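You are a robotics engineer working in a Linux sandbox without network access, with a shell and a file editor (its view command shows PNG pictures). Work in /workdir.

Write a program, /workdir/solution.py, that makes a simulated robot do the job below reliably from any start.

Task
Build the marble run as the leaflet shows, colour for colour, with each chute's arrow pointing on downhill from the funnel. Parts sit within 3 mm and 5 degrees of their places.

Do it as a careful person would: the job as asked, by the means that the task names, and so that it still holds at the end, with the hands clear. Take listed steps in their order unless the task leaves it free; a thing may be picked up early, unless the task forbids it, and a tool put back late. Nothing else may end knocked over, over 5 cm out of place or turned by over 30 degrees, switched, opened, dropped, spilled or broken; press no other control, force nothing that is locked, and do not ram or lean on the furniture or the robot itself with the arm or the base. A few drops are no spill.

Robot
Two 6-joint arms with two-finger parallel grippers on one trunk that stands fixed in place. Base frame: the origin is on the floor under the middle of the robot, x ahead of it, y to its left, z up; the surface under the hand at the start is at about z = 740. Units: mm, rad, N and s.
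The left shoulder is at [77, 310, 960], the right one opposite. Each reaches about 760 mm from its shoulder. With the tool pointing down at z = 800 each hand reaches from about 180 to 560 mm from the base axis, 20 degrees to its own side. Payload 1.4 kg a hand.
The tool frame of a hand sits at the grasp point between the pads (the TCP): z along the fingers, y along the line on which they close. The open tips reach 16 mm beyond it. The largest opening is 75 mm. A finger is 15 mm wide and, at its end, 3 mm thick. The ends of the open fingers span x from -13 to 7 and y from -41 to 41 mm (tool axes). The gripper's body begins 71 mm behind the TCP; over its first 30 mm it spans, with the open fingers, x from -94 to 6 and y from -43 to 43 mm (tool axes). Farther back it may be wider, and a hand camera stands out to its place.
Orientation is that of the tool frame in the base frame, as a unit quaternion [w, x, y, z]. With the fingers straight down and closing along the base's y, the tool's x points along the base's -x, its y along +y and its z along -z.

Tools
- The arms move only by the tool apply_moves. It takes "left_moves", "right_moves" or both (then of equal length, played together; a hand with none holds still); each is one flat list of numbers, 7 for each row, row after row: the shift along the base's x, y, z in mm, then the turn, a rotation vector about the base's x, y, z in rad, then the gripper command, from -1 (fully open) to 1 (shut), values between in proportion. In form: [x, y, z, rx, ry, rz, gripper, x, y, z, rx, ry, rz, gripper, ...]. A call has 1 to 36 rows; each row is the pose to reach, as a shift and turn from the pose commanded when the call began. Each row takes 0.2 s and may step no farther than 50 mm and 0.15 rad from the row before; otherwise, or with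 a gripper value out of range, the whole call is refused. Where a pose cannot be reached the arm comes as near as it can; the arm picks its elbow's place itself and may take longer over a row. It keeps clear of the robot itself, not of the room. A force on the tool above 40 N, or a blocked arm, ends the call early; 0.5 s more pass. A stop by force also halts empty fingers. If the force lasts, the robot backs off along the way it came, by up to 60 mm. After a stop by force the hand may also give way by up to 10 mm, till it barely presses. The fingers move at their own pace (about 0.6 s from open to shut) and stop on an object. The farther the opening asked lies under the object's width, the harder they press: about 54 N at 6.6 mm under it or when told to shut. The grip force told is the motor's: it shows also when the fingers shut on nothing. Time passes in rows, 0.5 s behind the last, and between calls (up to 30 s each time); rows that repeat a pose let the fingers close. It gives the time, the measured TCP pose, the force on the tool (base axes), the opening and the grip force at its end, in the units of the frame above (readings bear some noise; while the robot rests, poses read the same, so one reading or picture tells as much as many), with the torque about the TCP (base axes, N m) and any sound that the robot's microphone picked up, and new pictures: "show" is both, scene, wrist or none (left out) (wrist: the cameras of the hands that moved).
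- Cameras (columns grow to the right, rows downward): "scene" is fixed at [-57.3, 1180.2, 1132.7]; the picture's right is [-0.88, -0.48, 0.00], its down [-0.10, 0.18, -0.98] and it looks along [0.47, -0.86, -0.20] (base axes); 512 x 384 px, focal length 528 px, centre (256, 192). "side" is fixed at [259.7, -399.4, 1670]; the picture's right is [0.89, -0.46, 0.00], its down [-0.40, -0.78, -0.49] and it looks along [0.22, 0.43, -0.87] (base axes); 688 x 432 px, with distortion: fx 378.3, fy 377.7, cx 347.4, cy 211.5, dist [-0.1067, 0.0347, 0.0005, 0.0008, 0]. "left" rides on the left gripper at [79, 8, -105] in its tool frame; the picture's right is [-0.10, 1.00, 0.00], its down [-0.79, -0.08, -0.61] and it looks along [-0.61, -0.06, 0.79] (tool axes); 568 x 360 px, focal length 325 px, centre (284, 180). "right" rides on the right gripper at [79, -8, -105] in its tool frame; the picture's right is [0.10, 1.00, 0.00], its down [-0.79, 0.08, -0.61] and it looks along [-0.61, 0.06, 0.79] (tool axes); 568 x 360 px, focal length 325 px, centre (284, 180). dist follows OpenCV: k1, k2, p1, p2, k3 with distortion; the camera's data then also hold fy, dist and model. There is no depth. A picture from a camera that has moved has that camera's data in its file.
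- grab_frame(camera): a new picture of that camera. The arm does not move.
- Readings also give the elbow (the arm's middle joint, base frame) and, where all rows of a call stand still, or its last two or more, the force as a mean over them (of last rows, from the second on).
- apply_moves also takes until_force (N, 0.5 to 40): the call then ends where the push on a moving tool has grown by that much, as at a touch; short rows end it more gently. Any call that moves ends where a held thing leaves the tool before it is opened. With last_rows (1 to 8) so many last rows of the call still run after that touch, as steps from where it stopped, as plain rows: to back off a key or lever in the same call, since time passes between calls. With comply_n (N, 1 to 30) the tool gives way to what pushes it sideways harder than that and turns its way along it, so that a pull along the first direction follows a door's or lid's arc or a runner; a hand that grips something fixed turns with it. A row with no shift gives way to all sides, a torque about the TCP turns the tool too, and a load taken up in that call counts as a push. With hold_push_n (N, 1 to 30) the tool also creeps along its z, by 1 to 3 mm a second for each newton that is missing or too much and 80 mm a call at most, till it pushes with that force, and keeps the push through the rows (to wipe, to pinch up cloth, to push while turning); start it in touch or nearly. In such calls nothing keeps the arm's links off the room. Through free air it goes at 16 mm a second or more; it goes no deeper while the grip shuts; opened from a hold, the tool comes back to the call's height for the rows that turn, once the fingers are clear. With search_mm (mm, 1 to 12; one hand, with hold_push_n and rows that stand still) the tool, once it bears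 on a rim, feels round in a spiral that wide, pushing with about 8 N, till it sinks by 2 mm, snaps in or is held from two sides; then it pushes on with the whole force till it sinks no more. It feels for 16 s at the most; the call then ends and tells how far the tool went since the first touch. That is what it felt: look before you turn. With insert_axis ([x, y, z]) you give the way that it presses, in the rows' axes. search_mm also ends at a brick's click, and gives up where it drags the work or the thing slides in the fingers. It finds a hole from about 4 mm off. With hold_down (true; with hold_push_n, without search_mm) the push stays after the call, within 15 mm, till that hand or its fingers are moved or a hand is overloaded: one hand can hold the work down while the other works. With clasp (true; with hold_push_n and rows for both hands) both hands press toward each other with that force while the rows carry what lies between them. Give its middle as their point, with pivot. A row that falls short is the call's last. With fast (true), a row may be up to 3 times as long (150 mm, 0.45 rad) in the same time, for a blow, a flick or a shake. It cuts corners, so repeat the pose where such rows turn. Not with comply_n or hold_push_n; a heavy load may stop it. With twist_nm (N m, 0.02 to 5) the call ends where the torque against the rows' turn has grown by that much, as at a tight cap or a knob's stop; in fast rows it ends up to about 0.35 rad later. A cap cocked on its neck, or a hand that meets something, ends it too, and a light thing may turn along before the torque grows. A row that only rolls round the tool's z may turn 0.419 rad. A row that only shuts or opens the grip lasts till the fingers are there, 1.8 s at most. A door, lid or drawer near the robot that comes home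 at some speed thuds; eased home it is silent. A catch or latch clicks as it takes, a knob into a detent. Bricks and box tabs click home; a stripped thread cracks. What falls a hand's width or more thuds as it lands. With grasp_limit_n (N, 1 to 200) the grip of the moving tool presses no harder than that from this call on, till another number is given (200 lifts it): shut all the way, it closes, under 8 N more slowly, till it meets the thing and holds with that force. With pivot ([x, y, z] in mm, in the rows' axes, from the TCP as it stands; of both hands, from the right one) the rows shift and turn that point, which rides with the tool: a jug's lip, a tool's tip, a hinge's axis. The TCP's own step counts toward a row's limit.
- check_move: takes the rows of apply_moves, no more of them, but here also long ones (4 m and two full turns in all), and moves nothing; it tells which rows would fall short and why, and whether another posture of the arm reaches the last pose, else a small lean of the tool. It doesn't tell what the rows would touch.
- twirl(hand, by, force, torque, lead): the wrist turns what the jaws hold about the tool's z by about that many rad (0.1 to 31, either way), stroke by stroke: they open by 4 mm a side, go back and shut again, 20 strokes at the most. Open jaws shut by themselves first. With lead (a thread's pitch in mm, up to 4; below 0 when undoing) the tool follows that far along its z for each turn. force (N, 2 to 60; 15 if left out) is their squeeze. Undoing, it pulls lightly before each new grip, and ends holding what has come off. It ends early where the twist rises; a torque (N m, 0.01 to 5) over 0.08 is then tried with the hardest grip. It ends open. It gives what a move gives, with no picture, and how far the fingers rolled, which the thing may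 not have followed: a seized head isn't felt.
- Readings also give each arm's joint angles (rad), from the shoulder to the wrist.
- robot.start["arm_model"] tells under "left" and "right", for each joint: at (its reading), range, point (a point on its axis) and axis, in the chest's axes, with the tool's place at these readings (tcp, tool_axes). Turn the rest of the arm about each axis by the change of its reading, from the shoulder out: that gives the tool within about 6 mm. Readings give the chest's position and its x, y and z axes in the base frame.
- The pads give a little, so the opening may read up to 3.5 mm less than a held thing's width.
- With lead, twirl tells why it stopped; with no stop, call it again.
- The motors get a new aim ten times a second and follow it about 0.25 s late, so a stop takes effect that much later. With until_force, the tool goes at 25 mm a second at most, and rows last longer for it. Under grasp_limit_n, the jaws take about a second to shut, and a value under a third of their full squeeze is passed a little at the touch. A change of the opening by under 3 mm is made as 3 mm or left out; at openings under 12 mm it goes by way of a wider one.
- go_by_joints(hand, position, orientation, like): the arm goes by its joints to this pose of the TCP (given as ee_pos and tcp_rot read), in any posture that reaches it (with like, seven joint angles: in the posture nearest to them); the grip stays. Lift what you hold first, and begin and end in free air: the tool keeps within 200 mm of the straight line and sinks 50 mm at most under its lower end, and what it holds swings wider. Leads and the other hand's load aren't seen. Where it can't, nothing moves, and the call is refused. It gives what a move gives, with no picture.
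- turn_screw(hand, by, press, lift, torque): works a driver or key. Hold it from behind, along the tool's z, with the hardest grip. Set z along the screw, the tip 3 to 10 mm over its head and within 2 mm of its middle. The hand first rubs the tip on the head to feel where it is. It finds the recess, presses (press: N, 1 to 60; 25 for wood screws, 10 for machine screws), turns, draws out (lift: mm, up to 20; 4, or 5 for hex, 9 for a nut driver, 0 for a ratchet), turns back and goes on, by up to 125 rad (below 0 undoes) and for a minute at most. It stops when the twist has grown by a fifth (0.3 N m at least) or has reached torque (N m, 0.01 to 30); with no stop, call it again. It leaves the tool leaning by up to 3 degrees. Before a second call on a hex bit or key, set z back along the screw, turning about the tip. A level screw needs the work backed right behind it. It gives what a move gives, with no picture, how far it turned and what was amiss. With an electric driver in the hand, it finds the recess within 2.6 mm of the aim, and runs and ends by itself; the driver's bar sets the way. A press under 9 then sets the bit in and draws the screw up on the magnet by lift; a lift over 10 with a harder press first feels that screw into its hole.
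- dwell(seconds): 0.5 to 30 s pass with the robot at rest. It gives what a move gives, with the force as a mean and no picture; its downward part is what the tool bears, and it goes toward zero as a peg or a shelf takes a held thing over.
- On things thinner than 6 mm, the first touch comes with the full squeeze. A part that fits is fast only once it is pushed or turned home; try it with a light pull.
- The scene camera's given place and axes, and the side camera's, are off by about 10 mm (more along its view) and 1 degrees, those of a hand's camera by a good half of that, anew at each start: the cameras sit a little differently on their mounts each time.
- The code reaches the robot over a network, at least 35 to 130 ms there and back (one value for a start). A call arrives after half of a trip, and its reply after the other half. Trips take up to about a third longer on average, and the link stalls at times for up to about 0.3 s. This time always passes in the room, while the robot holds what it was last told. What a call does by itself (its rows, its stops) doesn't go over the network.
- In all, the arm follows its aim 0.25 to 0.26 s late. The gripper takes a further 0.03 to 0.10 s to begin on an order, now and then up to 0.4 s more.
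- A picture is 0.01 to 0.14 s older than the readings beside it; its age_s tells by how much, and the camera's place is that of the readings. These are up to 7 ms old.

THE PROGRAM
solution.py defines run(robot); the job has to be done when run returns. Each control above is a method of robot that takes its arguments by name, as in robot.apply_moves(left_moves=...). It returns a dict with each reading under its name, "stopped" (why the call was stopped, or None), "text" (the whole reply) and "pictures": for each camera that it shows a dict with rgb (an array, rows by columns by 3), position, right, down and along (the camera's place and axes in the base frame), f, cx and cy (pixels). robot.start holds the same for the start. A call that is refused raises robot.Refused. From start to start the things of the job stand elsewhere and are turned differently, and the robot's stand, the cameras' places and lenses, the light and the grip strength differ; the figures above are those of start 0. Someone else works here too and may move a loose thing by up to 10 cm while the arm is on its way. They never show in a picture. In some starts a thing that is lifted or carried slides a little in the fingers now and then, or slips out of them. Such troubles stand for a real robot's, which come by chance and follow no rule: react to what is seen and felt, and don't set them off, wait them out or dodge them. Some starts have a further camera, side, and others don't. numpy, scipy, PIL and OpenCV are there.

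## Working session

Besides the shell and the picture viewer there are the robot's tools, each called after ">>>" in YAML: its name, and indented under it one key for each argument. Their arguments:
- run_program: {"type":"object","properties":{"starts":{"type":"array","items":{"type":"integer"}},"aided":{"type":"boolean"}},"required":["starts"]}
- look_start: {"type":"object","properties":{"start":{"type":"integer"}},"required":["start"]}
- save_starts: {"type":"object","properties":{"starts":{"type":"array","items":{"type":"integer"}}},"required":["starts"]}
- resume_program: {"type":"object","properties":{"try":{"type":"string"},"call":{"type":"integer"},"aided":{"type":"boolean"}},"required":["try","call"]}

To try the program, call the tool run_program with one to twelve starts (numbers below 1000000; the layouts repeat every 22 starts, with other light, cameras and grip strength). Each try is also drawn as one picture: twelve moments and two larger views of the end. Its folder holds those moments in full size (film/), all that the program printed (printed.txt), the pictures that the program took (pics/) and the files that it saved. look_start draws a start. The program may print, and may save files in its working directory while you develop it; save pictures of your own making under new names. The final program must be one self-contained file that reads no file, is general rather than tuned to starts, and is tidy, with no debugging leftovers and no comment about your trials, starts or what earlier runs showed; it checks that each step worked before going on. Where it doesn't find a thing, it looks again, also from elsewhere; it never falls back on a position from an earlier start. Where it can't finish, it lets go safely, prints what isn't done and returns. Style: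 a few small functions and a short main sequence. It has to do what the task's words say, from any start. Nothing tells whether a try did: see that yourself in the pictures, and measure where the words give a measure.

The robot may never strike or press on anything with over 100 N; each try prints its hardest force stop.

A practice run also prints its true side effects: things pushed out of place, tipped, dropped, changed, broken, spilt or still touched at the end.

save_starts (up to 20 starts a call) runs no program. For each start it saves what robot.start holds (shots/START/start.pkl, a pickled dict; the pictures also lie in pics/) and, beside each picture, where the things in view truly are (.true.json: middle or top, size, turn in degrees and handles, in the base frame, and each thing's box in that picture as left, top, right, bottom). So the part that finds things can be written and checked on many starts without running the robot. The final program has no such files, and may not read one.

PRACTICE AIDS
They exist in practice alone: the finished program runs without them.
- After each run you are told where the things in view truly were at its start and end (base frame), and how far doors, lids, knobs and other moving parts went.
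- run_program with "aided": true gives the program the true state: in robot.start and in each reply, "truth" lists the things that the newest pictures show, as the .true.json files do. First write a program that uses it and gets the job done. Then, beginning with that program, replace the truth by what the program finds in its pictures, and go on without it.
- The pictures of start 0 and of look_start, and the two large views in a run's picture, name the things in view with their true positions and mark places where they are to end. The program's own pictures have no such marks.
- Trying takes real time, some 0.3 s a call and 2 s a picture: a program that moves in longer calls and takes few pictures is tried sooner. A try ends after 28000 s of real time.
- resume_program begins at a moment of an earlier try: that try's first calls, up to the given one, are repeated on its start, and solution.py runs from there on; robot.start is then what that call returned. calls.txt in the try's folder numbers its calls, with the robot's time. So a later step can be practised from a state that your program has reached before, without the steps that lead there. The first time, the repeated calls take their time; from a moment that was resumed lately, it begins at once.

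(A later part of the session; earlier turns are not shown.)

```bash
cd /workdir && cat src/d_arm.py src/e_main.py
```

```text
# ---------------------------------------------------------------- moving an arm

# How far the hand may lie from where it is read: shifted, and turned about its own axes.
ARM_ERROR = np.array([4, 4, 5, 0.03, 0.06, 0.05])
# How far each joint trails its command, the least step it takes, and the step not worth taking.
LAGS = np.array([4.5, 17, 10, 9.5, 7, 6]) / 1000
LEAST_STEP = np.array([4, 6, 6, 5, 5, 5]) / 1000
STILL = np.array([2, 4, 4, 3, 3, 3]) / 1000


class Trouble(Exception):
    """A step did not go as planned."""


class Arm:
    """One arm: its readings, the estimate of their error, and its motions."""

    carrier = None

    def __init__(self, robot, side):
        self.robot, self.side = robot, side
        self.mount, self.located, self.parked = nominal_mount(side), False, False
        self.error, self.change = np.zeros(6), np.zeros(6)
        self.read(robot.start)
        self.command = self.last_look = self.reading
        self.grip, self.way, self.lags = -1.0, np.zeros(6), np.array([LAGS, LAGS])

    def read(self, reply):
        """Takes the joint readings, refined by the finer reading of the tool's position."""
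        s, self.angles = SIDES[self.side], reply[f"{self.side}_joint angles"]
        q = (np.delete(self.angles, 2) - np.pi / 2 * np.array([0, 0, 1, 1, 1, 0])) * (-s, 1, 1, 1, s, s)
        position = tool_pose(self.side, q)[:3, 3]
        rows = jacobian(self.side, q, position)[:3]
        missing = reply[f"{self.side}_ee_pos"] - position
        self.reading = q + rows.T @ np.linalg.solve(rows @ rows.T + 1e4 * np.eye(3), missing)
        self.gap = reply[f"{self.side}_finger_gap"]
        self.correct(0)

    def correct(self, change):
        self.error = self.error + change
        self.askew = twist(self.error * (0, 0, 0, 1, 1, 1))
        self.pose = self.pose_at(self.reading)

    def pose_at(self, q):
        return shift(self.error[:3]) @ tool_pose(self.side, q) @ self.askew

    def as_read(self, pose):
        return shift(-self.error[:3]) @ pose @ self.askew.T

    def joints_for(self, pose, least_bend=LEAST_BEND):
        """The readings at which the hand has a pose, or comes nearest without locking the elbow."""
        slack = bend_of(self.reading) ** 2 - bend_of(solve_joints(self.side, self.pose)) ** 2
        least_bend = max(least_bend, 0.14 + 0.8 * np.clip(slack, 0, 0.4))
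        return np.clip(solve_joints(self.side, self.as_read(pose), least_bend), LIMITS[0] + 0.02, LIMITS[1] - 0.02)

    def leeway(self, pose):
        """How far the joints stay from their limits, allowing for the reach that the error costs."""
        real, read = solve_joints(self.side, pose), solve_joints(self.side, self.as_read(pose))
        lost = 1.8 * np.maximum(bend_of(real) ** 2 - bend_of(read) ** 2, 0)
        return np.minimum(np.minimum(leeway(real), leeway(read)), bend_of(real) - LEAST_BEND - lost)

    def motion(self):
        """The twist about the origin that each element of a correction gives the hand."""
        axes, position = self.pose[:3, :3], self.pose[:3, 3]
        return np.block([[np.eye(3), np.cross(position, axes.T).T], [np.zeros((3, 3)), axes]])

    def drift(self):
        """The covariance by which the error may have changed since the last picture."""
        both, self.last_look = np.array([self.last_look, self.reading]), self.reading
        travel = difference(*tool_pose(self.side, both))
        level = 0.3 + 0.03 * norm(travel[:3]) + 8 * norm(travel[3:]) + 3 * np.ptp(stretch(both))
        return np.diag(np.repeat([level, 0.0015 + 0.01 * norm(both[1] - both[0])], 3) ** 2)

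    def anchor(self):
        """Makes the pose that is read the commanded one."""
        pose, self.command, self.way = tool_pose(self.side, self.reading), self.reading, np.zeros(6)
        quaternion = np.roll(Rotation.from_matrix(pose[:3, :3]).as_quat(), 1)
        self.read(self.robot.go_by_joints(hand=self.side, position=pose[:3, 3].tolist(),
                                          orientation=quaternion.tolist(), like=list(self.angles)))

    def send(self, commands, **options):
        """Commands a row for each set of joint angles, and returns the reply."""
        for first in range(0, len(commands), 30):
            rows = np.clip(commands[first:first + 30], *LIMITS)
            origin = tool_pose(self.side, self.command)
            moves = np.ravel([(*difference(pose, origin), self.grip) for pose in tool_pose(self.side, rows)])
            reply = self.robot.apply_moves(**{f"{self.side}_moves": moves.tolist()}, **options)
            self.read(reply)
            self.command = rows[-1]
            if reply["stopped"]:
                self.anchor()
                raise Trouble(reply["stopped"])
        return reply

    def picture(self):
        return self.send([self.command], show="wrist")["pictures"][self.side]["rgb"]

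    def open(self, gap):
        self.grip = 1 - 2 * gap / 75
        self.send([self.command] * 3)

    def follow(self, path):
        """Runs through joint angles, each joint commanded ahead by what its friction holds back."""
        start, rows, self.parked = self.reading, [], False
        lead, travel = self.command - start, abs(path - start).max(0)
        for step, q in zip(np.diff(np.vstack([start, path]), axis=0), path):
            way = np.where((travel > STILL) & (abs(step) > 4e-4), np.sign(step), self.way)
            usual = np.where(way > 0, *self.lags)
            lead = way * np.where(way != self.way, usual, np.maximum(lead * way, 0.7 * usual))
            rows.append(np.where(travel > STILL, q + lead, self.command))
            self.way = way
        self.send(rows)
        lag = (self.command - self.reading) * self.way
        telling = (travel > 0.01) & (lag > 0) & (lag < 2.4 * LAGS) & (self.way == [[1], [-1]])
        self.lags = self.lags + 0.3 * telling * (lag - self.lags)

    def run(self, path, pace):
        """Follows a path at so many mm a row, easing in and out, and slower where it stretches."""
        path = np.vstack([self.reading, path])
        steps = norm(np.diff(tool_pose(self.side, path)[:, :3, 3], axis=0), axis=1)
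        done = np.cumsum(steps) - steps / 2
        pace = np.minimum(pace, np.sqrt(9 + 8 * np.minimum(done, steps.sum() - done)))
        rows = np.max([steps / pace, norm(np.diff(path, axis=0), axis=1) / 0.09,
                       11 * abs(np.diff(stretch(path)))], 0)
        times = np.r_[0, np.cumsum(rows + 1e-6)]
        ticks = np.linspace(0, times[-1], int(times[-1]) + 2)[1:]
        self.follow(np.transpose([np.interp(ticks, times, angles) for angles in path.T]))

    def line(self, *poses, pace=8):
        """Moves the hand in straight lines through the poses."""
        path, start = [], self.pose
        for pose in poses:
            change = difference(pose, start)
            for share in np.linspace(0, 1, int(norm(change[:3]) / 3) + 3)[1:]:
                path.append(twist(share * change * (0, 0, 0, 1, 1, 1)) @ start)
                path[-1][:3, 3] = start[:3, 3] + share * change[:3]
            start = pose
        self.run(self.joints_for(np.array(path)), pace)

    def nudge(self, goal, points, weights):
        """Brings points of the tool frame nearer to their goals, by as few joints as will do."""
        here = moved(self.pose, points)
        error = ((moved(goal, points) - here) * weights).ravel()
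        rows = np.vstack([jacobian(self.side, self.reading, point - self.error[:3])[:3] for point in here])
        rows, options = rows * weights.reshape(-1, 1), []
        for chosen in map(np.array, product((0, 1), repeat=6)):
            some = rows * chosen
            step = np.linalg.solve(some.T @ some + 400 * np.eye(6), some.T @ error)
            step = np.sign(step) * np.maximum(abs(step), LEAST_STEP)
            options.append((norm(error - rows @ step) ** 2 + norm(some * 0.4 * LEAST_STEP) ** 2, step))
        step = min(options, key=lambda option: option[0])[1]
        if step.any():
            self.follow(self.reading + np.array([step, step]))
        return step.any()


def stretch(q):
    """Grows as the elbow straightens, and with it the give of the arm, which takes time to settle."""
    return 1 / (bend_of(q) + 0.1)


# ---------------------------------------------------------------- building

# Poses to look from: the arm's heading inward, its reach, the height and the pitch of the hand.
OVERVIEWS = [(0.6, 400, 1010, 0.09), (0, 290, 1030, 0.09)]
FURTHER_VIEWS = [(0.3, 420, 1010, 0.3), (0.85, 330, 1030, 0), (-0.3, 380, 1000, 0.1), (0.3, 300, 1000, -0.25),
                 (0.15, 470, 960, 0.1), (0.65, 440, 1060, 0.4)]
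PARKING = (-0.5, 280, 1000, 0.1)
ATTEMPTS = 45


def stance(side, heading, reach, height, pitch):
    heading = -SIDES[side] * heading
    x, y, _ = shoulder(side)
    return shift((x + reach * np.cos(heading), y + reach * np.sin(heading), height)) @ aim(heading, pitch)


def near(pose, other, distance, angle):
    change = difference(pose, other)
    return norm(change[:3]) < distance and norm(change[3:]) < angle


class Builder:
    """Carries the parts to their places, looking before and after each step."""

    def __init__(self, robot):
        self.robot, self.arms = robot, [Arm(robot, side) for side in SIDES]
        self.world = World(self.arms)

    def look(self, arm):
        self.world.update(View(arm, arm.picture()))

    def load(self, arm):
        return next((thing for thing in self.world.things if thing.carrier is arm), None)

    def room(self, *without):
        return Room([thing for thing in self.world.things
                     if thing.carrier not in self.arms and thing not in without])

    def travel(self, arm, goal):
        """Takes the hand and its load to a pose through the air, the other arm out of the way."""
        for other in self.arms:
            if other is not arm and not other.parked:
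                self.park(other)
        self.fly(arm, goal)

    def fly(self, arm, goal):
        points, load, room = hand_points(arm.mount, arm.gap), self.load(arm), self.room()
        if load is not None:
            points = np.vstack([points, moved(load.local, part_points(load.kind))])
        path = way(arm, goal, points, room)
        arm.run(path, np.clip(clearances(arm, path, points, room), 8, 32))

    def park(self, arm):
        self.fly(arm, stance(arm.side, *PARKING))
        arm.parked = True

    def survey(self):
        """Finds out how each camera sits on its hand, and takes a first look at the table."""
        for arm in self.arms:
            arm.anchor()
        for arm in self.arms:
            shots = [(arm.gap, self.robot.start["pictures"][arm.side]["rgb"])]
            arm.open(0)
            self.travel(arm, stance(arm.side, *OVERVIEWS[0]))
            rgb = arm.picture()
            arm.mount = find_mount(arm.side, shots + [(arm.gap, rgb)])
            self.world.update(View(arm, rgb))
            self.travel(arm, stance(arm.side, *OVERVIEWS[1]))
            self.look(arm)

    def search(self):
        """Looks from one place after another till the base and all the parts are found."""
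        arms = sorted(self.arms, key=lambda arm: arm.parked)
        for views, arm in product((FURTHER_VIEWS[:2] + OVERVIEWS, FURTHER_VIEWS[2:]), arms):
            for view in views:
                if self.world.complete() and all(arm.located for arm in arms):
                    return
                arm.open(0)
                self.travel(arm, stance(arm.side, *view))
                self.look(arm)

    def pick(self, part, leg):
        """Grips a part and lifts it clear."""
        arm, hold = leg.arm, HOLDS[part.kind]

        def tool(height=0.0):
            if part not in self.world.things or not near(turned_like(part.kind, part.pose, leg.start), leg.start, 14, 0.2):
                raise Trouble(f"the {part} is not where it was")
            return raised(turned_like(part.kind, part.pose, leg.start) @ leg.grasp, height)

        depth = pillars(part.kind, part.pose)[:, Z].max() - moved(tool(), FINGER[1:3])[:, Z].min()
        depth = min(depth, 16) if part.kind == "turret" else depth
        self.travel(arm, tool(depth + 18))
        arm.open(hold.opening)
        self.look(arm)
        if part.seen < self.world.pictures:
            arm.line(tool(depth + 6))
            self.look(arm)
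        if part.seen < self.world.pictures:
            self.world.forget(part)
        arm.line(tool(depth + 6), tool(1))
        contact = moved(inverse(leg.grasp), [(*leg.line, leg.grasp[Z, 3])])
        self.home_in(arm, tool, contact, np.array([[1, 1, 0.6]]), 1.6)
        if not near(arm.pose, tool(), 4.5, 0.12):
            raise Trouble(f"the hand does not get to the {part}")
        arm.open(0)
        if abs(arm.gap - hold.width) > 3.5:
            raise Trouble(f"the fingers did not close on the {part}")
        self.world.take(part, arm, leg.line)
        arm.line(raised(arm.pose, HOVER + 4))
        self.look(arm)

    def home_in(self, arm, tool, points, weights, tolerance):
        """Looks and corrects till the points of the tool frame are where they should be."""
        for last in (False, False, False, False, True):
            self.look(arm)
            error = norm((moved(tool(), points) - moved(arm.pose, points)) * weights, axis=1).max()
            if error < tolerance or last:
                break
            if error > 6:
                arm.line(tool())
            elif not arm.nudge(tool(), points, weights):
                break
        return error

    def lower(self, part, end, goal, sink):
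        """Brings the held part down to goal(), turned like end; sink is how deep it plugs in."""
        arm, grasp = part.carrier, inverse(part.local)

        def tool(height):
            held = turned_like(part.kind, part.local, inverse(grasp))
            return raised(turned_like(part.kind, goal(), end), height) @ inverse(held)

        for _ in range(3):
            if tool_costs(arm, tool(0)[None], HOLDS[part.kind].opening, self.room(), 0)[0] == np.inf:
                raise Trouble(f"the {part} can't be set down as it is held")
            self.travel(arm, reachable(arm, tool, sink + 22))
            self.look(arm)
            if near(arm.pose, reachable(arm, tool, sink + 22), 16, 0.15):
                break
        for _ in range(4):
            feet = moved(part.local, np.vstack([FEET[part.kind], FEET[part.kind] + (0, 0, 50)]))
            weights = np.repeat([(1, 1, 0.3), (0.2, 0.2, 0)], len(feet) // 2, 0)
            arm.line(tool(sink + 5))
            self.home_in(arm, lambda: tool(sink + 4.5), feet, weights, 0.9 if sink else 4)
            arm.line(raised(arm.pose, tool(-1)[Z, 3] - arm.pose[Z, 3]), pace=4)
            part.plugged = sink > 0
            self.look(arm)
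            if (moved(part.pose, FEET[part.kind]) - moved(goal(), FEET[part.kind]))[:, Z].max() < 5:
                return
            part.plugged = False
        arm.line(tool(sink + 8))
        raise Trouble(f"the {part} does not go down")

    def release(self, part, place=None):
        """Opens the fingers, rises from the part and looks how it stands."""
        arm = part.carrier
        self.world.let_go(part, place)
        arm.open(HOLDS[part.kind].opening)
        self.rise(arm, pillars(part.kind, part.pose)[:, Z].max())
        self.look(arm)
        part.plugged = False

    def rise(self, arm, level):
        """Lifts the fingertips above a level, or as far as the arm reaches."""
        start, height = arm.pose, level + 6 - moved(arm.pose, FINGER[1:3])[:, Z].min()
        if height > 0:
            arm.line(reachable(arm, lambda lift: raised(start, lift), height))

    def carry(self, part, leg, place):
        """Carries a part along one leg, to a place of the leaflet or to a spot on the table."""
        self.pick(part, leg)
        if place is None:
            self.lower(part, leg.end, lambda: leg.end, 0)
        else:
            self.lower(part, leg.end, lambda: self.world.goal(place), SPIGOT)
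        self.release(part, place)

    def recover(self):
        """After trouble: sets down what a hand still holds, and brings the hand clear."""
        for arm in self.arms:
            part = self.load(arm)
            if part is not None and arm.gap < HOLDS[part.kind].width / 2:
                self.world.forget(part)
            elif part is not None:
                self.set_aside(part)
            elif arm.grip > 0.9 and not arm.parked:
                arm.open(max(arm.gap + 18, 24))
            if not arm.parked:
                self.rise(arm, TABLE + 70)

    def set_aside(self, part):
        arm, room = part.carrier, self.room()
        tools = inverse(part.local)[None]
        stops = [Stop(part.kind, pose, tools, [arm], room, 24) for pose in free_spots(part.kind, np.eye(4), room, 240)]
        stop = min(stops, key=lambda stop: stop.costs[0, 0] + norm(stop.pose[:3, 3] - part.pose[:3, 3]) / 100)
        end = stop.poses[stop.best[0, 0]]
        self.lower(part, end, lambda: end, 0)
        self.release(part)

    def open_places(self):
        """The places still empty in the first step of the leaflet that isn't finished."""
        empty = ([place for place in step if self.world.seated(place) is None] for step in LEAFLET)
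        return next((places for places in empty if places), [])

    def plan(self):
        """The next leg: the part, how it is carried and the place it goes to, if any."""
        world, places = self.world, self.open_places()
        for place in places:
            perches = {other: self.world.goal(other) for other in places if other != place and other[:2] == place[:2]}
            parts = [part for part in world.parts(*place[:2]) if part.place is None or part.place in self.perched]
            routes = [(route(part, self.world.goal(place), self.arms, world.things, perches.values()), part) for part in parts]
            possible = [option for option in routes if total(option[0]) < np.inf]
            if not possible:
                continue
            fair = [option for option in possible if total(option[0]) < 60]
            if fair and place.kind == "column":
                legs, part = max(fair, key=lambda option: total(option[0]))
            else:
                legs, part = min(possible, key=lambda option: total(option[0]))
            if len(legs) > 1:
                place = next((other for other, pose in perches.items() if near(pose, turned_like(part.kind, legs[0].end, pose), 1, 0.1)), None)
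            return part, legs[0], place
        raise Trouble("no part can be brought to its place")

    perched = ()

    def build(self):
        for _ in range(ATTEMPTS):
            try:
                self.search()
                if not self.open_places():
                    return
                self.carry(*self.plan())
            except Trouble as trouble:
                print("Trying again:", trouble)
                self.recover()


def reachable(arm, tool, height):
    """The pose tool(height), or as much lower as the arm's reach asks."""
    heights = np.r_[np.arange(height, HOVER, -2), min(height, HOVER)]
    return tool(next((h for h in heights if arm.leeway(tool(h)) > 0.06), heights[-1]))


def run(robot):
    builder = Builder(robot)
    builder.survey()
    builder.build()
    for arm in builder.arms:
        builder.park(arm)
    for step in LEAFLET:
        for place in step:
            if builder.world.seated(place) is None:
                print(f"Not done: the {place.colour} {place.kind} on the {' and '.join(place.towers)} tower")
```

```bash
cd /workdir && cat dev/wrap.py dev/replay.py dev/p1.py dev/mk.sh dev/m5.py; ls runs | tail -30
```

```text
# ================= development wrapper
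import os, pickle, time, traceback
np.set_printoptions(precision=1, suppress=True, linewidth=220)
LOG = []; EV = open('ev.txt', 'w') if not globals().get('OFFLINE') else __import__('sys').stdout
def ev(*a): print(*a, file=EV, flush=True)
class Rec:
    def __init__(s, robot):
        s.r = robot; s.start = robot.start; s.Refused = robot.Refused; s.n = 0; s.keep('start', {}, robot.start)
    def keep(s, name, kw, o):
        s.last = o; c = dict(o)
        if 'pictures' in c: c['pictures'] = {k: dict(v, rgb=cv2.imencode('.png', v['rgb'])[1]) for k, v in c['pictures'].items() if k in SIDES}
        LOG.append((name, kw, c))
    def __getattr__(s, name):
        def call(**kw):
            o = getattr(s.r, name)(**kw); s.n += 1; s.keep(name, kw, o)
            extra = [l for l in o['text'].split('\n') if l and not l.startswith(('time', 'left_', 'right_', 'chest', 'left joints', 'right joints'))]
            extra = [l for l in extra if 'picture' not in l and '.png' not in l]
            if extra or o['stopped']: ev('   ! call', s.n, o['stopped'], extra)
            return o
        return call
def overlay(view, things, text):
    view.draw(things); im = (255 * view.light[:, :, ::-1] ** (1 / 2.2)).astype(np.uint8).copy()
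    for t in things:
        o = view.outline(t); d, f = view.edges(o, 3)
        for p, ok in zip(o.pixels, f & (abs(d) < 1.6)): im[int(p[1] + .5), int(p[0] + .5)] = (255, 255, 0) if ok else (0, 0, 255)
    im = np.ascontiguousarray(im[::-1, ::-1]); cv2.putText(im, text, (3, 14), 0, .5, (255, 255, 255)); return im
def brief(t): return '%s(%d,%d,%d%s)' % (t, *t.pose[:3, 3], '' if t.pose[2, 2] > .998 else ' tilt%d' % np.degrees(np.arccos(t.pose[2, 2])))
def truth_of(w, t):
    T = [u for u in w.arms[0].robot.last.get('truth', []) if u['name'] == str(t) or (t.kind == 'base' and 'base' in u['name'])]
    return min(T, key=lambda u: norm(u['centre'] - moved(t.pose, [(0, 0, 29)])[0])) if T else None
_update = World.update
def update(w, view):
    a = view.arm; p0 = a.pose.copy(); before = {t: (t.pose.copy(), brief(t), t.place) for t in w.things}; t0 = time.process_time(); _update(w, view); dt = time.process_time() - t0
    d = difference(a.pose, p0); view.draw(w.things); M = [(t, view.match(t)) for t in w.things]
    notes = ['+' + brief(t) for t in w.things if t not in before] + ['-' + v[1] for t, v in before.items() if t not in w.things]
    notes += ['~%s>%s' % (before[t][1], brief(t)) for t in w.things if t in before and t.carrier is not a and (norm(t.pose[:3, 3] - before[t][0][:3, 3]) > 4 or t.place != before[t][2] or (t.kind == 'chute' and t.pose[:3, 0] @ before[t][0][:3, 0] < .99))]
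    notes += ['?%s a%d v%.2f f%.2f s%.2f' % (t, m.area, m.share, m.fill, m.support) for t, m in M if judged(m) and m.support < .6]
    for t, m in M:
        if t.carrier is a:
            c = difference(t.local, inverse(p0) @ before[t][0]) if t in before else np.zeros(6)
            notes.append('held s%.2f chg %.1fmm %.1fdeg' % (m.support, norm(c[:3]), np.degrees(norm(c[3:5] if t.kind != 'chute' else c[3:]))))
            u, b = truth_of(w, t), truth_of(w, w.base)
            if u and b and u['tilt'] < 10:
                B = shift((*b['centre'][:2], 740)) @ turn(Z, np.radians(b['yaw'])); e = moved(inverse(w.base.pose) @ t.pose, [(0, 0, 28 if t.kind in ('turret',) else 29)])[0] - moved(inverse(B), [u['centre']])[0]
                notes.append('viserr %s' % e)
    ev('  look %d (call %d) %s %.1fs corr %s %.1fdeg' % (w.pictures, a.robot.n, a.side[0], dt, d[:3], np.degrees(norm(d[3:]))), *notes)
    if not globals().get('OFFLINE'): cv2.imwrite('v%03d.jpg' % w.pictures, overlay(view, w.things, '%d %s' % (w.pictures, a.side)))
    elif 'IMS' in globals(): IMS[w.pictures] = overlay(view, w.things, '%d %s' % (w.pictures, a.side))
World.update = update
CTL = []
_follow = Arm.follow
def follow(a, path):
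    q0, c0, w0, l0 = a.reading, a.command, a.way, a.lags; _follow(a, path); CTL.append(dict(side=a.side, q0=q0, c0=c0, w0=w0, lags=l0, path=path, c=a.command, q=a.reading, way=a.way, call=a.robot.n))
    ev('    move %d rows %s err %s bend %.2f' % (len(path), a.pose_at(path[-1])[:3, 3] - a.pose_at(q0)[:3, 3], a.pose[:3, 3] - a.pose_at(path[-1])[:3, 3], bend_of(a.reading)))
Arm.follow = follow
def traced(cls, name, say):
    f = getattr(cls, name)
    def g(s, *a, **k):
        r = f(s, *a, **k); say(s, r, *a, **k); return r
    setattr(cls, name, g)
EVENTS = []
_take, _let_go = World.take, World.let_go
def take(w, part, arm, line): EVENTS.append(('take', arm.robot.n, arm.side, str(part), part.pose, line)); _take(w, part, arm, line)
def let_go(w, part, place): EVENTS.append(('let_go', part.carrier.robot.n, part.carrier.side, place and tuple(place))); _let_go(w, part, place)
World.take, World.let_go = take, let_go
traced(World, 'update', lambda w, r, v: EVENTS.append(('look', v.arm.robot.n, v.arm.side, v.arm.mount, any(t.plugged for t in w.things))))
def say_plan(b, r):
    part, leg, place = r; T = leg.start @ leg.grasp; E = leg.end @ leg.grasp
    ev('PLAN t%.0f call %d' % (b.robot.last['time'], b.robot.n), brief(part), leg.arm.side, 'cost %.0f pitch %d z %d' % (leg.cost, np.degrees(np.arccos(-leg.grasp[2, 2])), leg.grasp[2, 3]), 'to', leg.end[:3, 3], place and place[2:], 'margins %.2f %.2f' % (leg.arm.leeway(T), leg.arm.leeway(E)))
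traced(Builder, 'plan', say_plan)
traced(Builder, 'home_in', lambda b, r, arm, tool, pts, *a: ev('   homed %.1f' % r, (moved(tool(), pts) - moved(arm.pose, pts))[0]))
traced(Builder, 'pick', lambda b, r, part, leg: ev('   picked gap', leg.arm.gap))
def say_carry(b, r, part, leg, place):
    ev('   CARRIED', brief(part), 'seated' if part.place else 'NOT SEATED' if place else 'staged', (inverse(b.world.base.pose @ seat(place)) @ part.pose)[:3, 3] if place else '')
traced(Builder, 'carry', say_carry)
traced(Builder, 'survey', lambda b, r: ev('errors', *[np.r_[a.error[:3], np.degrees(a.error[3:])] for a in b.arms], len(b.world.things)))
_recover = Builder.recover
def recover(b, *a):
    ev('TROUBLE', __import__('sys').exc_info()[1]); b.troubles = getattr(b, 'troubles', 0) + 1
    if b.troubles > int(globals().get('MAXT', 6)): raise SystemError('too many troubles')
    return _recover(b, *a)
Builder.recover = recover
_run = run
def run(robot):
    r = Rec(robot); t0 = time.time()
    try: _run(r)
    except Exception: ev(traceback.format_exc()); print(traceback.format_exc()[-600:])
    finally:
        print('calls', r.n, 'robot time', r.last.get('time'), 'real %.0f cpu %.0f' % (time.time() - t0, time.process_time()))
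        if not globals().get('OFFLINE'): pickle.dump(LOG, open('log.pkl', 'wb')); pickle.dump(CTL, open('ctl.pkl', 'wb')); pickle.dump(EVENTS, open('events.pkl', 'wb'))
"""replay.py run [last_call]: runs the present code against the logged replies (valid till the calls diverge)."""
import sys,glob,pickle,os; sys.path.insert(0,'dev')
OFFLINE=True; IMS={}
for f in sorted(glob.glob('src/*.py'))+['dev/wrap.py']: exec(compile(open(f).read(),f,'exec'))
from mont import mont
class End(BaseException): pass
def decode(o):
    o=dict(o)
    if 'pictures' in o: o['pictures']={k:dict(v,rgb=cv2.imdecode(v['rgb'],1)) for k,v in o['pictures'].items()}
    return o
class Replay:
    class Refused(Exception): pass
    def __init__(s,run,last=1e9): s.L=pickle.load(open(run+'/log.pkl','rb')); s.start=decode(s.L[0][2]); s.i=0; s.last=last
    def __getattr__(s,name):
        def call(**kw):
            s.i+=1
            if s.i>s.last or s.i>=len(s.L): raise End('end')
            n,k,o=s.L[s.i]
            if n!=name or set(k)!=set(kw): raise End('diverged at %d'%s.i)
            return decode(o)
        return call
_init=Builder.__init__
def init(b,r):
    global B; B=b; _init(b,r)
Builder.__init__=init
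_upd=World.update
def upd(w,v):
    global V; V=v; _upd(w,v)
World.update=upd
def go(run_,last=1e9):
    try: run(Replay(run_,last))
    except End as e: print(e)
def zoom(view,things,box,sc=4):
    view.draw(things); x0,y0,x1,y1=box; im=(255*view.light[::-1,::-1,::-1]**(1/2.2)).astype(np.uint8)
    im=cv2.resize(im[y0:y1,x0:x1],None,fx=sc,fy=sc,interpolation=cv2.INTER_CUBIC)
    for t in things:
        o=view.outline(t); d,f=view.edges(o,5)
        for p,n,dd,ok in zip(o.pixels,o.normals,d,f):
            P=lambda p:tuple(int(v) for v in (np.array([567-p[0]-x0,359-p[1]-y0])+.5)*sc)
            cv2.circle(im,P(p),1,(255,255,0) if ok else (0,0,255),-1)
            if ok: cv2.circle(im,P(p+dd*n),1,(0,255,0),-1)
    return im
if __name__=='__main__':
    go(sys.argv[1],int(sys.argv[2]) if len(sys.argv)>2 else 1e9)
import sys,time,glob,pickle,os; sys.path.insert(0,'dev')
from lay import layout
for f in sorted(glob.glob('src/*.py')): exec(compile(open(f).read(),f,'exec'))
np.set_printoptions(precision=1,suppress=True,linewidth=200)
class Fake:
    def __init__(s,st): s.start=st
def things_of(s):
    out=[]
    for t in layout(s):
        c,k=t['name'].split()[0],t['name'].split()[-1]
        if k in DRUMS: out.append(Thing(c,k,shift((*t['centre'][:2],740))@turn(Z,np.radians(t['yaw']))))
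    return out
def desc(l,kind,room):
    o=[]
    for P in (l.start,l.end):
        T=P@l.grasp; hd=np.degrees(np.arctan2(-T[0,1],T[1,1]))
        o.append('(%d,%d,%d) h%d c%d m%.2f'%(*P[:3,3],hd,room.clearance(moved(T,hand_points(l.arm.mount,HOLDS[kind].opening))),min(l.arm.leeway(raised(T,HOVER)),l.arm.leeway(T))))
    return '%s p%d z%d %s>%s'%(l.arm.side[0],np.degrees(np.arccos(-l.grasp[2,2])),l.grasp[2,3],*o)
def builder(s,err=None):
    b=Builder(Fake(pickle.load(open(f'shots/{s}/start.pkl','rb'))))
    for t in things_of(s):
        b.world.put(t,t.pose,RESTING)
        if t.kind=='base': b.world.base=t
    if err is not None:
        for a in b.arms: a.correct(np.array(err,float))
    return b
if __name__=='__main__':
  err=eval(os.environ.get('ERR','None'))
  for s in map(int,sys.argv[1:]):
    t0=time.time(); b=builder(s,err); w=b.world; print('== layout',s); n=0
    while b.open_places() and n<30:
        n+=1
        try: p,l,pl=b.plan()
        except Trouble as e: print('  TROUBLE',e,b.open_places()); break
        if l.cost>float(os.environ.get('TH',0)) or pl is None: print(' ',p,pl and pl[2:],int(l.cost),desc(l,p.kind,b.room(p)))
        w.put(p,l.end,RESTING); p.place=pl
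        if pl: w.put(p,l.end,SEATED,w.base)
    print('  legs',n,'time %.1f'%(time.time()-t0))
#!/bin/sh
cd /workdir && cat src/*.py dev/wrap.py > solution.py && python -m py_compile solution.py && (python -m pyflakes solution.py 2>/dev/null | head)
from v1 import *
D=pickle.load(open('tmp/err.pkl','rb'))+[d for d in pickle.load(open('tmp/err2.pkl','rb')) if bend_of(d['q'])>.45]
from itertools import groupby
key=lambda d:(int(d['run'].split('start')[1]),d['h'])
for k,g in groupby(sorted(D,key=key),key=key):
    g=list(g); E=np.array([difference(d['true'],d['read']) for d in g]); T=np.array([d['read'] for d in g]); Q=np.array([d['q'] for d in g])
    rt=np.einsum('nji,nj->ni',T[:,:3,:3],E[:,3:]); ok=(abs(rt[:,1]-np.median(rt[:,1]))<.012)&(bend_of(Q)>.4)
    _,u=np.unique(np.round(Q/.05),axis=0,return_index=True); ok&=np.isin(np.arange(len(g)),u)
    E,T,Q,rt=E[ok],T[ok],Q[ok],rt[ok]; n=len(E)
    if n<6: continue
    W=np.r_[1,1,1,200,200,200]; J=np.array([jacobian(k[1],q,t[:3,3]) for q,t in zip(Q,T)]); I=np.tile(np.eye(6,3),(n,1,1)); R=T[:,:3,:3]
    TR=np.concatenate([0*R,R],1); TP=np.concatenate([R,0*R],1); BR=np.tile(np.eye(6)[:,3:],(n,1,1))
    out=[]
    for name,m,sd in (('Jc',[J,I],[.1]*6+[30]*3),('tool+c',[TR,TP,I],[.1]*3+[30]*6),('Jc+toolrot',[J,I,TR],[.1]*6+[30]*3+[.1]*3),('Jc+tool',[J,I,TR,TP],[.1]*6+[30]*3+[.1]*3+[30]*3)):
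        A=(np.concatenate(m,2)*W[:,None]).reshape(6*n,-1); y=(E*W).ravel(); x=np.linalg.solve(A.T@A+np.diag(1/np.square(sd)),A.T@y); r=(y-A@x).reshape(n,6)/W*np.sqrt(6*n/(6*n-len(x)))
        out.append('%s %.1f %.2f'%(name,np.sqrt((r[:,:3]**2).mean()),np.degrees(np.sqrt((r[:,3:]**2).mean()))))
        if name=='Jc': xs=x
    a=Arm(Fake(pickle.load(open(f'shots/{k[0]}/start.pkl','rb'))),k[1])
    print(k,n,*out,'| dq',np.degrees(xs[:6]),'c',xs[6:],'at start',jacobian(k[1],a.reading,a.pose[:3,3])[:3]@xs[:6]+xs[6:])
003_start0
004_start0
004_start1
005_start0
005_start1
005_start14
005_start17
005_start26
005_start3
006_start1
006_start12
006_start20
007_start0
008_start0
009_start0
010_start0
011_start0
012_start1
013_start1
013_start12
013_start3
014_start0
015_start0
015_start1
015_start3
```

```bash
cd /workdir && cut -c1-230 runs/015_start3/ev.txt | head -170
```

```text
    move 9 rows [51.4 40.7  8.8] err [-1.2  0.6 -2.9] bend 1.39
    move 24 rows [ 140.5 -391.4   55.4] err [ 4.9 -4.2 -0.6] bend 0.53
  look 1 (call 6) l 2.1s corr [11.2 -7.6 -4.6] 3.3deg +white base(581,31,740) +blue column(508,-103,739) +pink turret(413,-178,739) +purple chute(540,-214,739) +red column(731,0,739) +teal chute(605,-227,739)
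    move 17 rows [-75.6 250.9  26.1] err [-0.3  1.2 -0.1] bend 1.27
  look 2 (call 8) l 1.0s corr [ 9.  -7.1  3.5] 1.1deg +blue column(499,272,740) +green column(565,204,740) +pink turret(709,-240,739) +red column(506,208,740) +red column(565,382,739) ~white base(581,31,740)>white base(587,32,740)
    move 11 rows [-52.5 140.3 -33.5] err [-0.2 -0.3 -0.2] bend 1.47
    move 22 rows [102.7 372.4  11.6] err [-1.   1.4  1.1] bend 0.53
  look 3 (call 12) r 1.3s corr [13.9 -3.4  1.8] 3.9deg +orange chute(636,285,739) +pink turret(564,273,739)
    move 16 rows [ -71.1 -237.    17.8] err [ 4.  -0.4 -1.6] bend 1.20
  look 4 (call 14) r 1.2s corr [-5.3 -5.6  2.2] 0.5deg
errors [ 20.5 -14.3  -1.3   0.3   3.1   1.1] [ 8.6 -9.   4.   0.6 -4.2 -0.6] 13
    move 12 rows [111.5 130.3 -20.5] err [-0.5 -0.8 -0.1] bend 0.74
  look 5 (call 17) r 0.8s corr [ 2.6  0.2 -0.3] 0.2deg +yellow funnel(745,250,740)
    move 14 rows [-156.4  159.6   13.3] err [-1.9 -1.6 -2.8] bend 0.80
  look 6 (call 20) r 0.2s corr [ 1.3 14.6 -4.9] 0.5deg
    move 10 rows [117.1 -47.7  -8.1] err [-5.2 -4.9  0.5] bend 0.53
  look 7 (call 23) r 0.4s corr [-0.4 -6.6  4.3] 0.5deg
    move 16 rows [ -68.  -237.1   18.2] err [ 5.6 -0.4 -0.5] bend 1.19
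  look 8 (call 26) r 0.6s corr [-2.1 -9.7  2.6] 0.5deg
    move 11 rows [ -47.8 -124.2  -32.1] err [-0.2  0.4  0.7] bend 1.40
    move 17 rows [ 159.8 -258.2   11.5] err [ 1.2  0.7 -1. ] bend 1.04
  look 9 (call 30) l 0.8s corr [ 0.1  5.7 -3.1] 0.3deg ~orange chute(632,287,739)>orange chute(635,290,739)
    move 14 rows [-180.  -135.8   23.1] err [-0.8 -0.   1.1] bend 1.01
  look 10 (call 33) l 0.6s corr [2.  7.6 1.6] 1.1deg
    move 9 rows [106.2  20.5 -22.1] err [-0.4  1.2 -1.9] bend 0.82
  look 11 (call 36) l 0.6s corr [-4.2 -5.3  0.5] 0.2deg
    move 15 rows [-35.8 230.   21.3] err [-1.2 -1.2  0.4] bend 1.30
  look 12 (call 39) l 0.5s corr [ 2.1 -8.7  1.9] 0.7deg
    move 11 rows [-45.2 143.8 -32.2] err [-1.   1.3  0.8] bend 1.46
    move 11 rows [116.9  23.3  -0. ] err [-1.3  0.9 -1.5] bend 0.85
  look 13 (call 43) r 0.6s corr [-2.6 -7.6 -0.1] 0.2deg
    move 14 rows [-17.2 227.6 -21.6] err [-4.5 -0.6 -3.7] bend 0.89
  look 14 (call 46) r 0.8s corr [ 5.9 11.2 -6.5] 0.4deg
    move 37 rows [154.2 -43.9 -17.6] err [ 1.5  0.8 -5.4] bend 0.10
  look 15 (call 50) r 0.6s corr [-10.3  -3.8   0.8] 0.6deg ?yellow funnel a666 v0.33 f0.78 s0.46
    move 25 rows [-112.2  215.1  123. ] err [-5.4 -3.  -7.4] bend 0.23
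  look 16 (call 53) r 0.4s corr [8.8 6.6 5.7] 0.3deg
    move 32 rows [-135.1 -426.1  -68.5] err [ 1.4 -0.2 -0.6] bend 1.40
    move 11 rows [119.8 -23.2  -0.7] err [-0.1 -1.4 -1.1] bend 0.99
  look 17 (call 58) l 0.2s corr [ 1.5 -3.9 -1.9] 0.8deg
    move 13 rows [ -50.9 -202.9   -6.3] err [-0.2  0.5  0.4] bend 1.10
  look 18 (call 61) l 0.8s corr [0.3 9.2 2.9] 0.7deg
    move 13 rows [152.1  16.  -34. ] err [ 4.7 -0.3  0.2] bend 0.47
  look 19 (call 64) l 0.3s corr [-4.5 -4.6 -2.6] 0.6deg
    move 14 rows [-115.2 -191.1  102.4] err [-2.2 -0.1 -2.3] bend 0.82
  look 20 (call 67) l 0.5s corr [ 4.4 10.5 -4.4] 0.7deg
PLAN t160 call 67 red column(502,209,740) left cost 9 pitch 38 z 39 to [643.7  89.6 760.8] (('red',), 0) margins 0.83 0.58
    move 23 rows [  84.1  164.8 -222.1] err [ 0.2  0.9 -0. ] bend 1.90
  look 21 (call 70) l 0.2s corr [-1.  -9.3 -2.2] 1.3deg
    move 8 rows [  0.5   7.8 -47.3] err [-0.1 -0.4  0.8] bend 1.95
  look 22 (call 72) l 0.2s corr [-0.5 -0.3  0.1] 0.2deg ?green column a802 v0.01 f0.58 s0.46
   homed 1.5 [ 0.5  0.8 -2. ]
    move 3 rows [ 0. -0. 18.] err [-1.5  0.6 -2.7] bend 1.94
  look 23 (call 75) l 0.2s corr [-0.2 -0.3 -1. ] 0.1deg held s0.78 chg 0.6mm 0.1deg viserr [ 0.4  1.4 -0.7]
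   picked gap 35.0
    move 25 rows [ 142.9 -117.1   38.5] err [-0.9 -0.2  0.2] bend 0.96
  look 24 (call 77) l 0.3s corr [-1.   4.8 -1.1] 0.6deg ?red column a9732 v1.00 f0.89 s0.50 held s0.50 chg 0.8mm 0.2deg viserr [ 1.8  1.  -1.1]
    move 3 rows [  1.1  -4.1 -16.9] err [-2.   0.2 -4.3] bend 0.97
  look 25 (call 79) l 0.2s corr [-0.1  0.3 -0.2] 0.1deg held s0.72 chg 5.3mm 0.3deg viserr [ 0.6  0.6 -6.1]
    move 2 rows [ 2.  -1.   9.5] err [-2.  -0.6 -8.5] bend 0.97
  look 26 (call 81) l 0.3s corr [-0.8  0.  -1.7] 0.1deg ?red column a9741 v1.00 f0.90 s0.53 held s0.53 chg 4.0mm 0.5deg viserr [ 0.5  1.1 -1.6]
    move 2 rows [2.5 0.5 6. ] err [-0.4 -0.2 -0.5] bend 0.97
  look 27 (call 83) l 0.2s corr [-0.1 -0.3 -0.1] 0.1deg held s0.69 chg 0.2mm 0.8deg viserr [ 0.9  0.5 -2. ]
   homed 0.8 [0.3 0.7 0.5]
    move 4 rows [ -0.   0. -15.] err [ 2.  -1.2  6.1] bend 0.99
  look 28 (call 85) l 0.1s corr [0.2 0.2 2.1] 0.1deg held s0.62 chg 4.3mm 0.3deg viserr [ 1.2  0.9 -6. ]
    move 5 rows [ 0.   0.  32.4] err [-0.4 -0.4 -4.2] bend 0.94
  look 29 (call 88) l 0.4s corr [-0.1 -0.6 -2. ] 0.1deg ~red column(641,90,760)>red column(641,90,760)
   CARRIED red column(641,90,760) seated [-0.2 -0.6 -0.8]
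    move 16 rows [-175.    87.6  173. ] err [0.  0.4 0.4] bend 0.97
  look 30 (call 91) l 0.7s corr [-0.4 -2.2  7.7] 0.6deg
    move 14 rows [-178.3 -127.5   10.8] err [-0.3 -0.1  1.4] bend 1.01
  look 31 (call 94) l 0.6s corr [4.5 9.5 1.5] 0.7deg
    move 9 rows [103.3  18.3 -22.3] err [-0.   0.2 -0.5] bend 0.80
  look 32 (call 97) l 0.9s corr [-4.3 -4.9  0.9] 0.1deg
    move 15 rows [-36.1 230.4  19.5] err [-0.4  0.   2.7] bend 1.29
  look 33 (call 100) l 0.4s corr [ 0.3 -9.2  0.9] 1.0deg
    move 11 rows [-44.3 143.5 -33.6] err [-1.1  0.3  0.5] bend 1.44
    move 17 rows [155.7 259.9  10.4] err [1.3 0.3 0.5] bend 0.81
  look 34 (call 104) r 0.4s corr [ 1.2 -4.4 -0.5] 0.4deg
    move 14 rows [-158.6  161.7   13.1] err [-1.5 -0.8  7.6] bend 0.78
  look 35 (call 107) r 0.5s corr [-2.2 12.3 -4.3] 0.4deg
    move 10 rows [122.3 -44.3 -18.9] err [-4.5 -2.9 -0.6] bend 0.51
  look 36 (call 110) r 1.0s corr [ 0.4 -5.1  1.9] 0.3deg
    move 16 rows [ -69.8 -241.1   21.4] err [ 4.5 -2.  -0.6] bend 1.19
  look 37 (call 113) r 0.6s corr [  0.9 -10.    3.7] 0.4deg ?yellow funnel a713 v0.62 f0.90 s0.52
    move 11 rows [ -50.  -122.1  -32.9] err [-0.4  0.3 -0.7] bend 1.43
    move 10 rows [119.1 -22.3   0.2] err [-0.3  1.1 -1.2] bend 0.95
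  look 38 (call 117) l 0.2s corr [ 2.1 -3.5 -1.6] 0.7deg
    move 13 rows [ -50.  -206.2   -6.8] err [ 1.1 -1.2 -0.4] bend 1.09
  look 39 (call 120) l 0.6s corr [0.5 9.7 4.4] 0.7deg
    move 13 rows [149.2  17.6 -34.1] err [ 5.2 -1.8 -0.4] bend 0.46
  look 40 (call 123) l 0.3s corr [-3.8 -4.6 -3. ] 0.5deg
    move 14 rows [-115.9 -189.7  103.3] err [-1.2  0.1 -1.6] bend 0.81
  look 41 (call 126) l 0.7s corr [ 3.7  9.9 -4. ] 0.6deg
    move 21 rows [-107.   390.5  -54.4] err [-2.5 -1.8  0.9] bend 1.47
    move 11 rows [117.4  22.2   1.5] err [ 1.1  0.  -0.7] bend 0.85
  look 42 (call 130) r 0.4s corr [-1.7 -5.8 -4.3] 0.5deg
    move 14 rows [-17.7 228.3 -19. ] err [-1.2 -0.5 -1.2] bend 0.89
  look 43 (call 133) r 1.1s corr [ 3.   9.3 -3.5] 0.4deg
    move 37 rows [151.8 -43.1 -22.8] err [-1.1  1.1  0.3] bend 0.18
  look 44 (call 137) r 0.8s corr [-9.5 -1.7  2.1] 0.6deg
    move 15 rows [-112.   214.1  114.2] err [-2.2 -1.5  4.5] bend 0.18
  look 45 (call 140) r 0.4s corr [6.7 5.7 5.2] 0.3deg
PLAN t314 call 140 blue column(492,273,740) left cost 10 pitch 48 z 37 to [642.1 -20.6 760.6] (('blue',), 0) margins 0.56 0.50
    move 40 rows [-136.5 -427.   -77.8] err [-0.8 -0.  -0.7] bend 1.41
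    move 25 rows [ 184.  -158.  -170.6] err [ 0.7 -2.2  0.3] bend 2.18
  look 46 (call 145) l 0.3s corr [ 0.7 -8.8 -5.5] 0.9deg +pink turret(585,320,739) -pink turret(422,-178,740) ?pink turret a342 v0.17 f0.07 s0.00
    move 8 rows [ -1.6  10.9 -45.5] err [1.9 0.6 0.9] bend 2.21
  look 47 (call 147) l 0.2s corr [-0.7 -3.2  0.8] 0.3deg ?white base a8964 v0.67 f0.74 s0.43
    move 2 rows [-0.9  2.7 -2.4] err [-0.5  0.3 -0.4] bend 2.21
  look 48 (call 149) l 0.3s corr [ 0.1 -0.1  0.2] 0.2deg -pink turret(556,274,740) ?white base a8528 v0.65 f0.73 s0.44
   homed 1.3 [ 1.2 -0.3 -0. ]
    move 3 rows [ 0.  0. 18.] err [ 1.8  1.1 -0.2] bend 2.20
  look 49 (call 152) l 0.2s corr [-0.1 -0.  -1.1] 0.1deg held s0.92 chg 0.2mm 0.1deg viserr [-0.1  1.2 -1.7]
   picked gap 34.7
    move 30 rows [ 148.  -292.2   35.7] err [-1.1 -1.   1.5] bend 0.94
  look 50 (call 154) l 0.3s corr [-0.4 10.5 -1. ] 0.9deg held s0.93 chg 0.3mm 0.2deg viserr [ 1.4 -0.2  0.1]
    move 4 rows [  1.3  -9.3 -17.2] err [0.8 1.2 0.4] bend 0.92
  look 51 (call 156) l 0.2s corr [-0.3  0.8 -0.4] 0.3deg held s0.87 chg 0.5mm 0.3deg viserr [ 0.6 -0.3 -0. ]
    move 2 rows [-1.1 -1.9  0. ] err [ 0.3 -0.8  0.4] bend 0.92
  look 52 (call 158) l 0.3s corr [ 0.  -0.2 -0. ] 0.1deg held s0.97 chg 0.2mm 0.2deg viserr [ 0.9 -0.   0.2]
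   homed 0.9 [ 0.   0.8 -0.7]
    move 5 rows [ -0.    0.  -16.2] err [ 1.3 -1.9  8.8] bend 0.94
  look 53 (call 160) l 0.2s corr [-0.3  1.   0.1] 0.2deg held s0.91 chg 0.1mm 0.2deg viserr [ 0.3 -0.4 -1. ]
    move 2 rows [-0.5  1.2  7.2] err [-0.1  1.1 -2.8] bend 0.92
  look 54 (call 162) l 0.2s corr [-0.6 -0.6 -1.5] 0.2deg held s0.93 chg 0.1mm 0.1deg viserr [ 0.6 -0.6 -0.6]
    move 2 rows [ 0.7 -0.4  3.7] err [ 0.1  0.2 -1. ] bend 0.91
  look 55 (call 164) l 0.2s corr [-0.3 -0.3 -0.1] 0.1deg held s0.97 chg 0.2mm 0.2deg viserr [ 0.1 -0.1  0.1]
   homed 0.4 [0.1 0.  1.4]
    move 4 rows [ -0.    0.  -14.1] err [ 2.8 -1.9  8.6] bend 0.91
  look 56 (call 166) l 0.2s corr [0.1 0.2 1.9] 0.2deg held s0.81 chg 0.1mm 0.1deg viserr [ 0.1  0.1 -0.6]
    move 2 rows [-2.9  1.2  5.7] err [-0.7 -0.6 -4.6] bend 0.90
  look 57 (call 168) l 0.2s corr [ 0.   0.6 -2.4] 0.1deg held s0.94 chg 0.1mm 0.1deg viserr [-0.   0.1 -0.7]
    move 2 rows [ 0.6 -0.   5.9] err [-1.4 -0.4  1.1] bend 0.90
  look 58 (call 170) l 0.2s corr [-0.4 -0.5  0.3] 0.1deg held s0.94 chg 0.1mm 0.0deg viserr [ 0.2 -0.2 -0.2]
    move 2 rows [ 1.7 -0.1 -1.7] err [ 1.3 -1.3  1.6] bend 0.90
  look 59 (call 172) l 0.2s corr [ 0.5 -0.1  1.9] 0.1deg held s0.96 chg 0.1mm 0.1deg viserr [-0.4 -0.2 -0.2]
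    move 2 rows [-1.9  1.3 -2. ] err [-1.5  0.6 -5.2] bend 0.90
  look 60 (call 174) l 0.2s corr [-0.1  0.4 -0.1] 0.1deg held s0.91 chg 0.2mm 0.2deg viserr [ 0.3 -0.1  0.2]
    move 2 rows [ 1.9 -1.   4.9] err [-1.5  0.4 -2.8] bend 0.90
  look 61 (call 176) l 0.3s corr [-0.3 -0.  -1.8] 0.2deg held s0.93 chg 0.1mm 0.0deg viserr [ 0.2 -0.2 -0.2]
   homed 2.5 [ 2.3 -0.3  3.7]
    move 3 rows [ -0.    0.  -11.9] err [ 4.1 -1.1  8.1] bend 0.91
  look 62 (call 178) l 0.2s corr [ 0.3 -1.   2.4] 0.1deg held s0.85 chg 0.2mm 0.1deg viserr [-0.3 -0.5 -0.4]
    move 2 rows [-2.4  2.7  5.5] err [ 0.8  1.4 -3.2] bend 0.91
  look 63 (call 180) l 0.2s corr [-1.9 -1.9 -2.2] 0.3deg ?red column a5521 v1.00 f0.91 s0.57 held s0.93 chg 0.2mm 0.1deg viserr [-0.1 -0.4  0.3]
    move 2 rows [1.2 0.3 4. ] err [-1.1  0.9 -2.6] bend 0.91
  look 64 (call 182) l 0.2s corr [ 0.2  0.  -0.3] 0.1deg held s0.96 chg 0.1mm 0.0deg viserr [ 0.   0.3 -0.5]
    move 2 rows [ 0.5 -0.8  4.1] err [-0.1  0.9  1.1] bend 0.91
  look 65 (call 184) l 0.2s corr [-0.1 -0.3  0.5] 0.1deg held s0.89 chg 0.1mm 0.1deg viserr [ 0.4 -0.5  0.2]
    move 2 rows [ 0.2 -0.4 -2.7] err [-0.7  0.1 -1.2] bend 0.91
  look 66 (call 186) l 0.3s corr [0.5 0.4 1.8] 0.1deg held s0.92 chg 0.1mm 0.0deg viserr [-0.  -0.4 -0.4]
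    move 2 rows [ 0.6 -0.8  0.8] err [-0.9  1.2 -4.8] bend 0.91
  look 67 (call 188) l 0.3s corr [-0.  -0.  -0.5] 0.1deg held s0.95 chg 0.1mm 0.0deg viserr [-0.4 -0.  -0.1]
   homed 2.5 [ 1.2 -1.3  5.6]
    move 3 rows [ 0.   0.  -9.9] err [ 2.  -1.1  8. ] bend 0.91
  look 68 (call 190) l 0.3s corr [-0.1 -0.   0.3] 0.1deg held s0.98 chg 0.3mm 0.2deg viserr [ 1.  -0.2 -0.8]
    move 3 rows [-0.7  0.1 10.8] err [-0.2 -0.5  0.9] bend 0.89
TROUBLE the blue column does not go down
    move 23 rows [-191.8   -7.6  -17.4] err [-3.9  0.6 -8.3] bend 1.85
  look 69 (call 193) l 0.4s corr [ 5.4  4.2 -0.8] 0.7deg +pink turret(420,-175,739) held s0.86 chg 0.7mm 0.3deg viserr [ 0.7  2.4 -1.3]
    move 2 rows [-2.2 -5.2 -8.5] err [-0.9  0.3 -2.3] bend 1.86
  look 70 (call 195) l 0.2s corr [0.8 1.2 0.1] 0.1deg held s0.80 chg 0.1mm 0.2deg viserr [ 0.6  2.3 -1. ]
   homed 2.0 [ 0.3 -1.9  1.8]
    move 1 rows [ 0.  -0.  -3.8] err [ 1.  -0.8  0.6] bend 1.86
  look 71 (call 197) l 0.2s corr [ 0.2 -0.2  0.1] 0.1deg held s0.80 chg 0.1mm 0.0deg viserr [ 1.1  2.5 -1. ]
    move 6 rows [ 0.  -0.  40.6] err [ 2.  -0.8  3.4] bend 1.84
  look 72 (call 200) l 0.4s corr [-0.3 -0.8 -1.8] 0.2deg +yellow column(528,-320,739) ?teal chute a526 v0.06 f0.65 s0.50
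    move 2 rows [-0.   0.   9.7] err [-0.7  0.8 -0.4] bend 1.83
```

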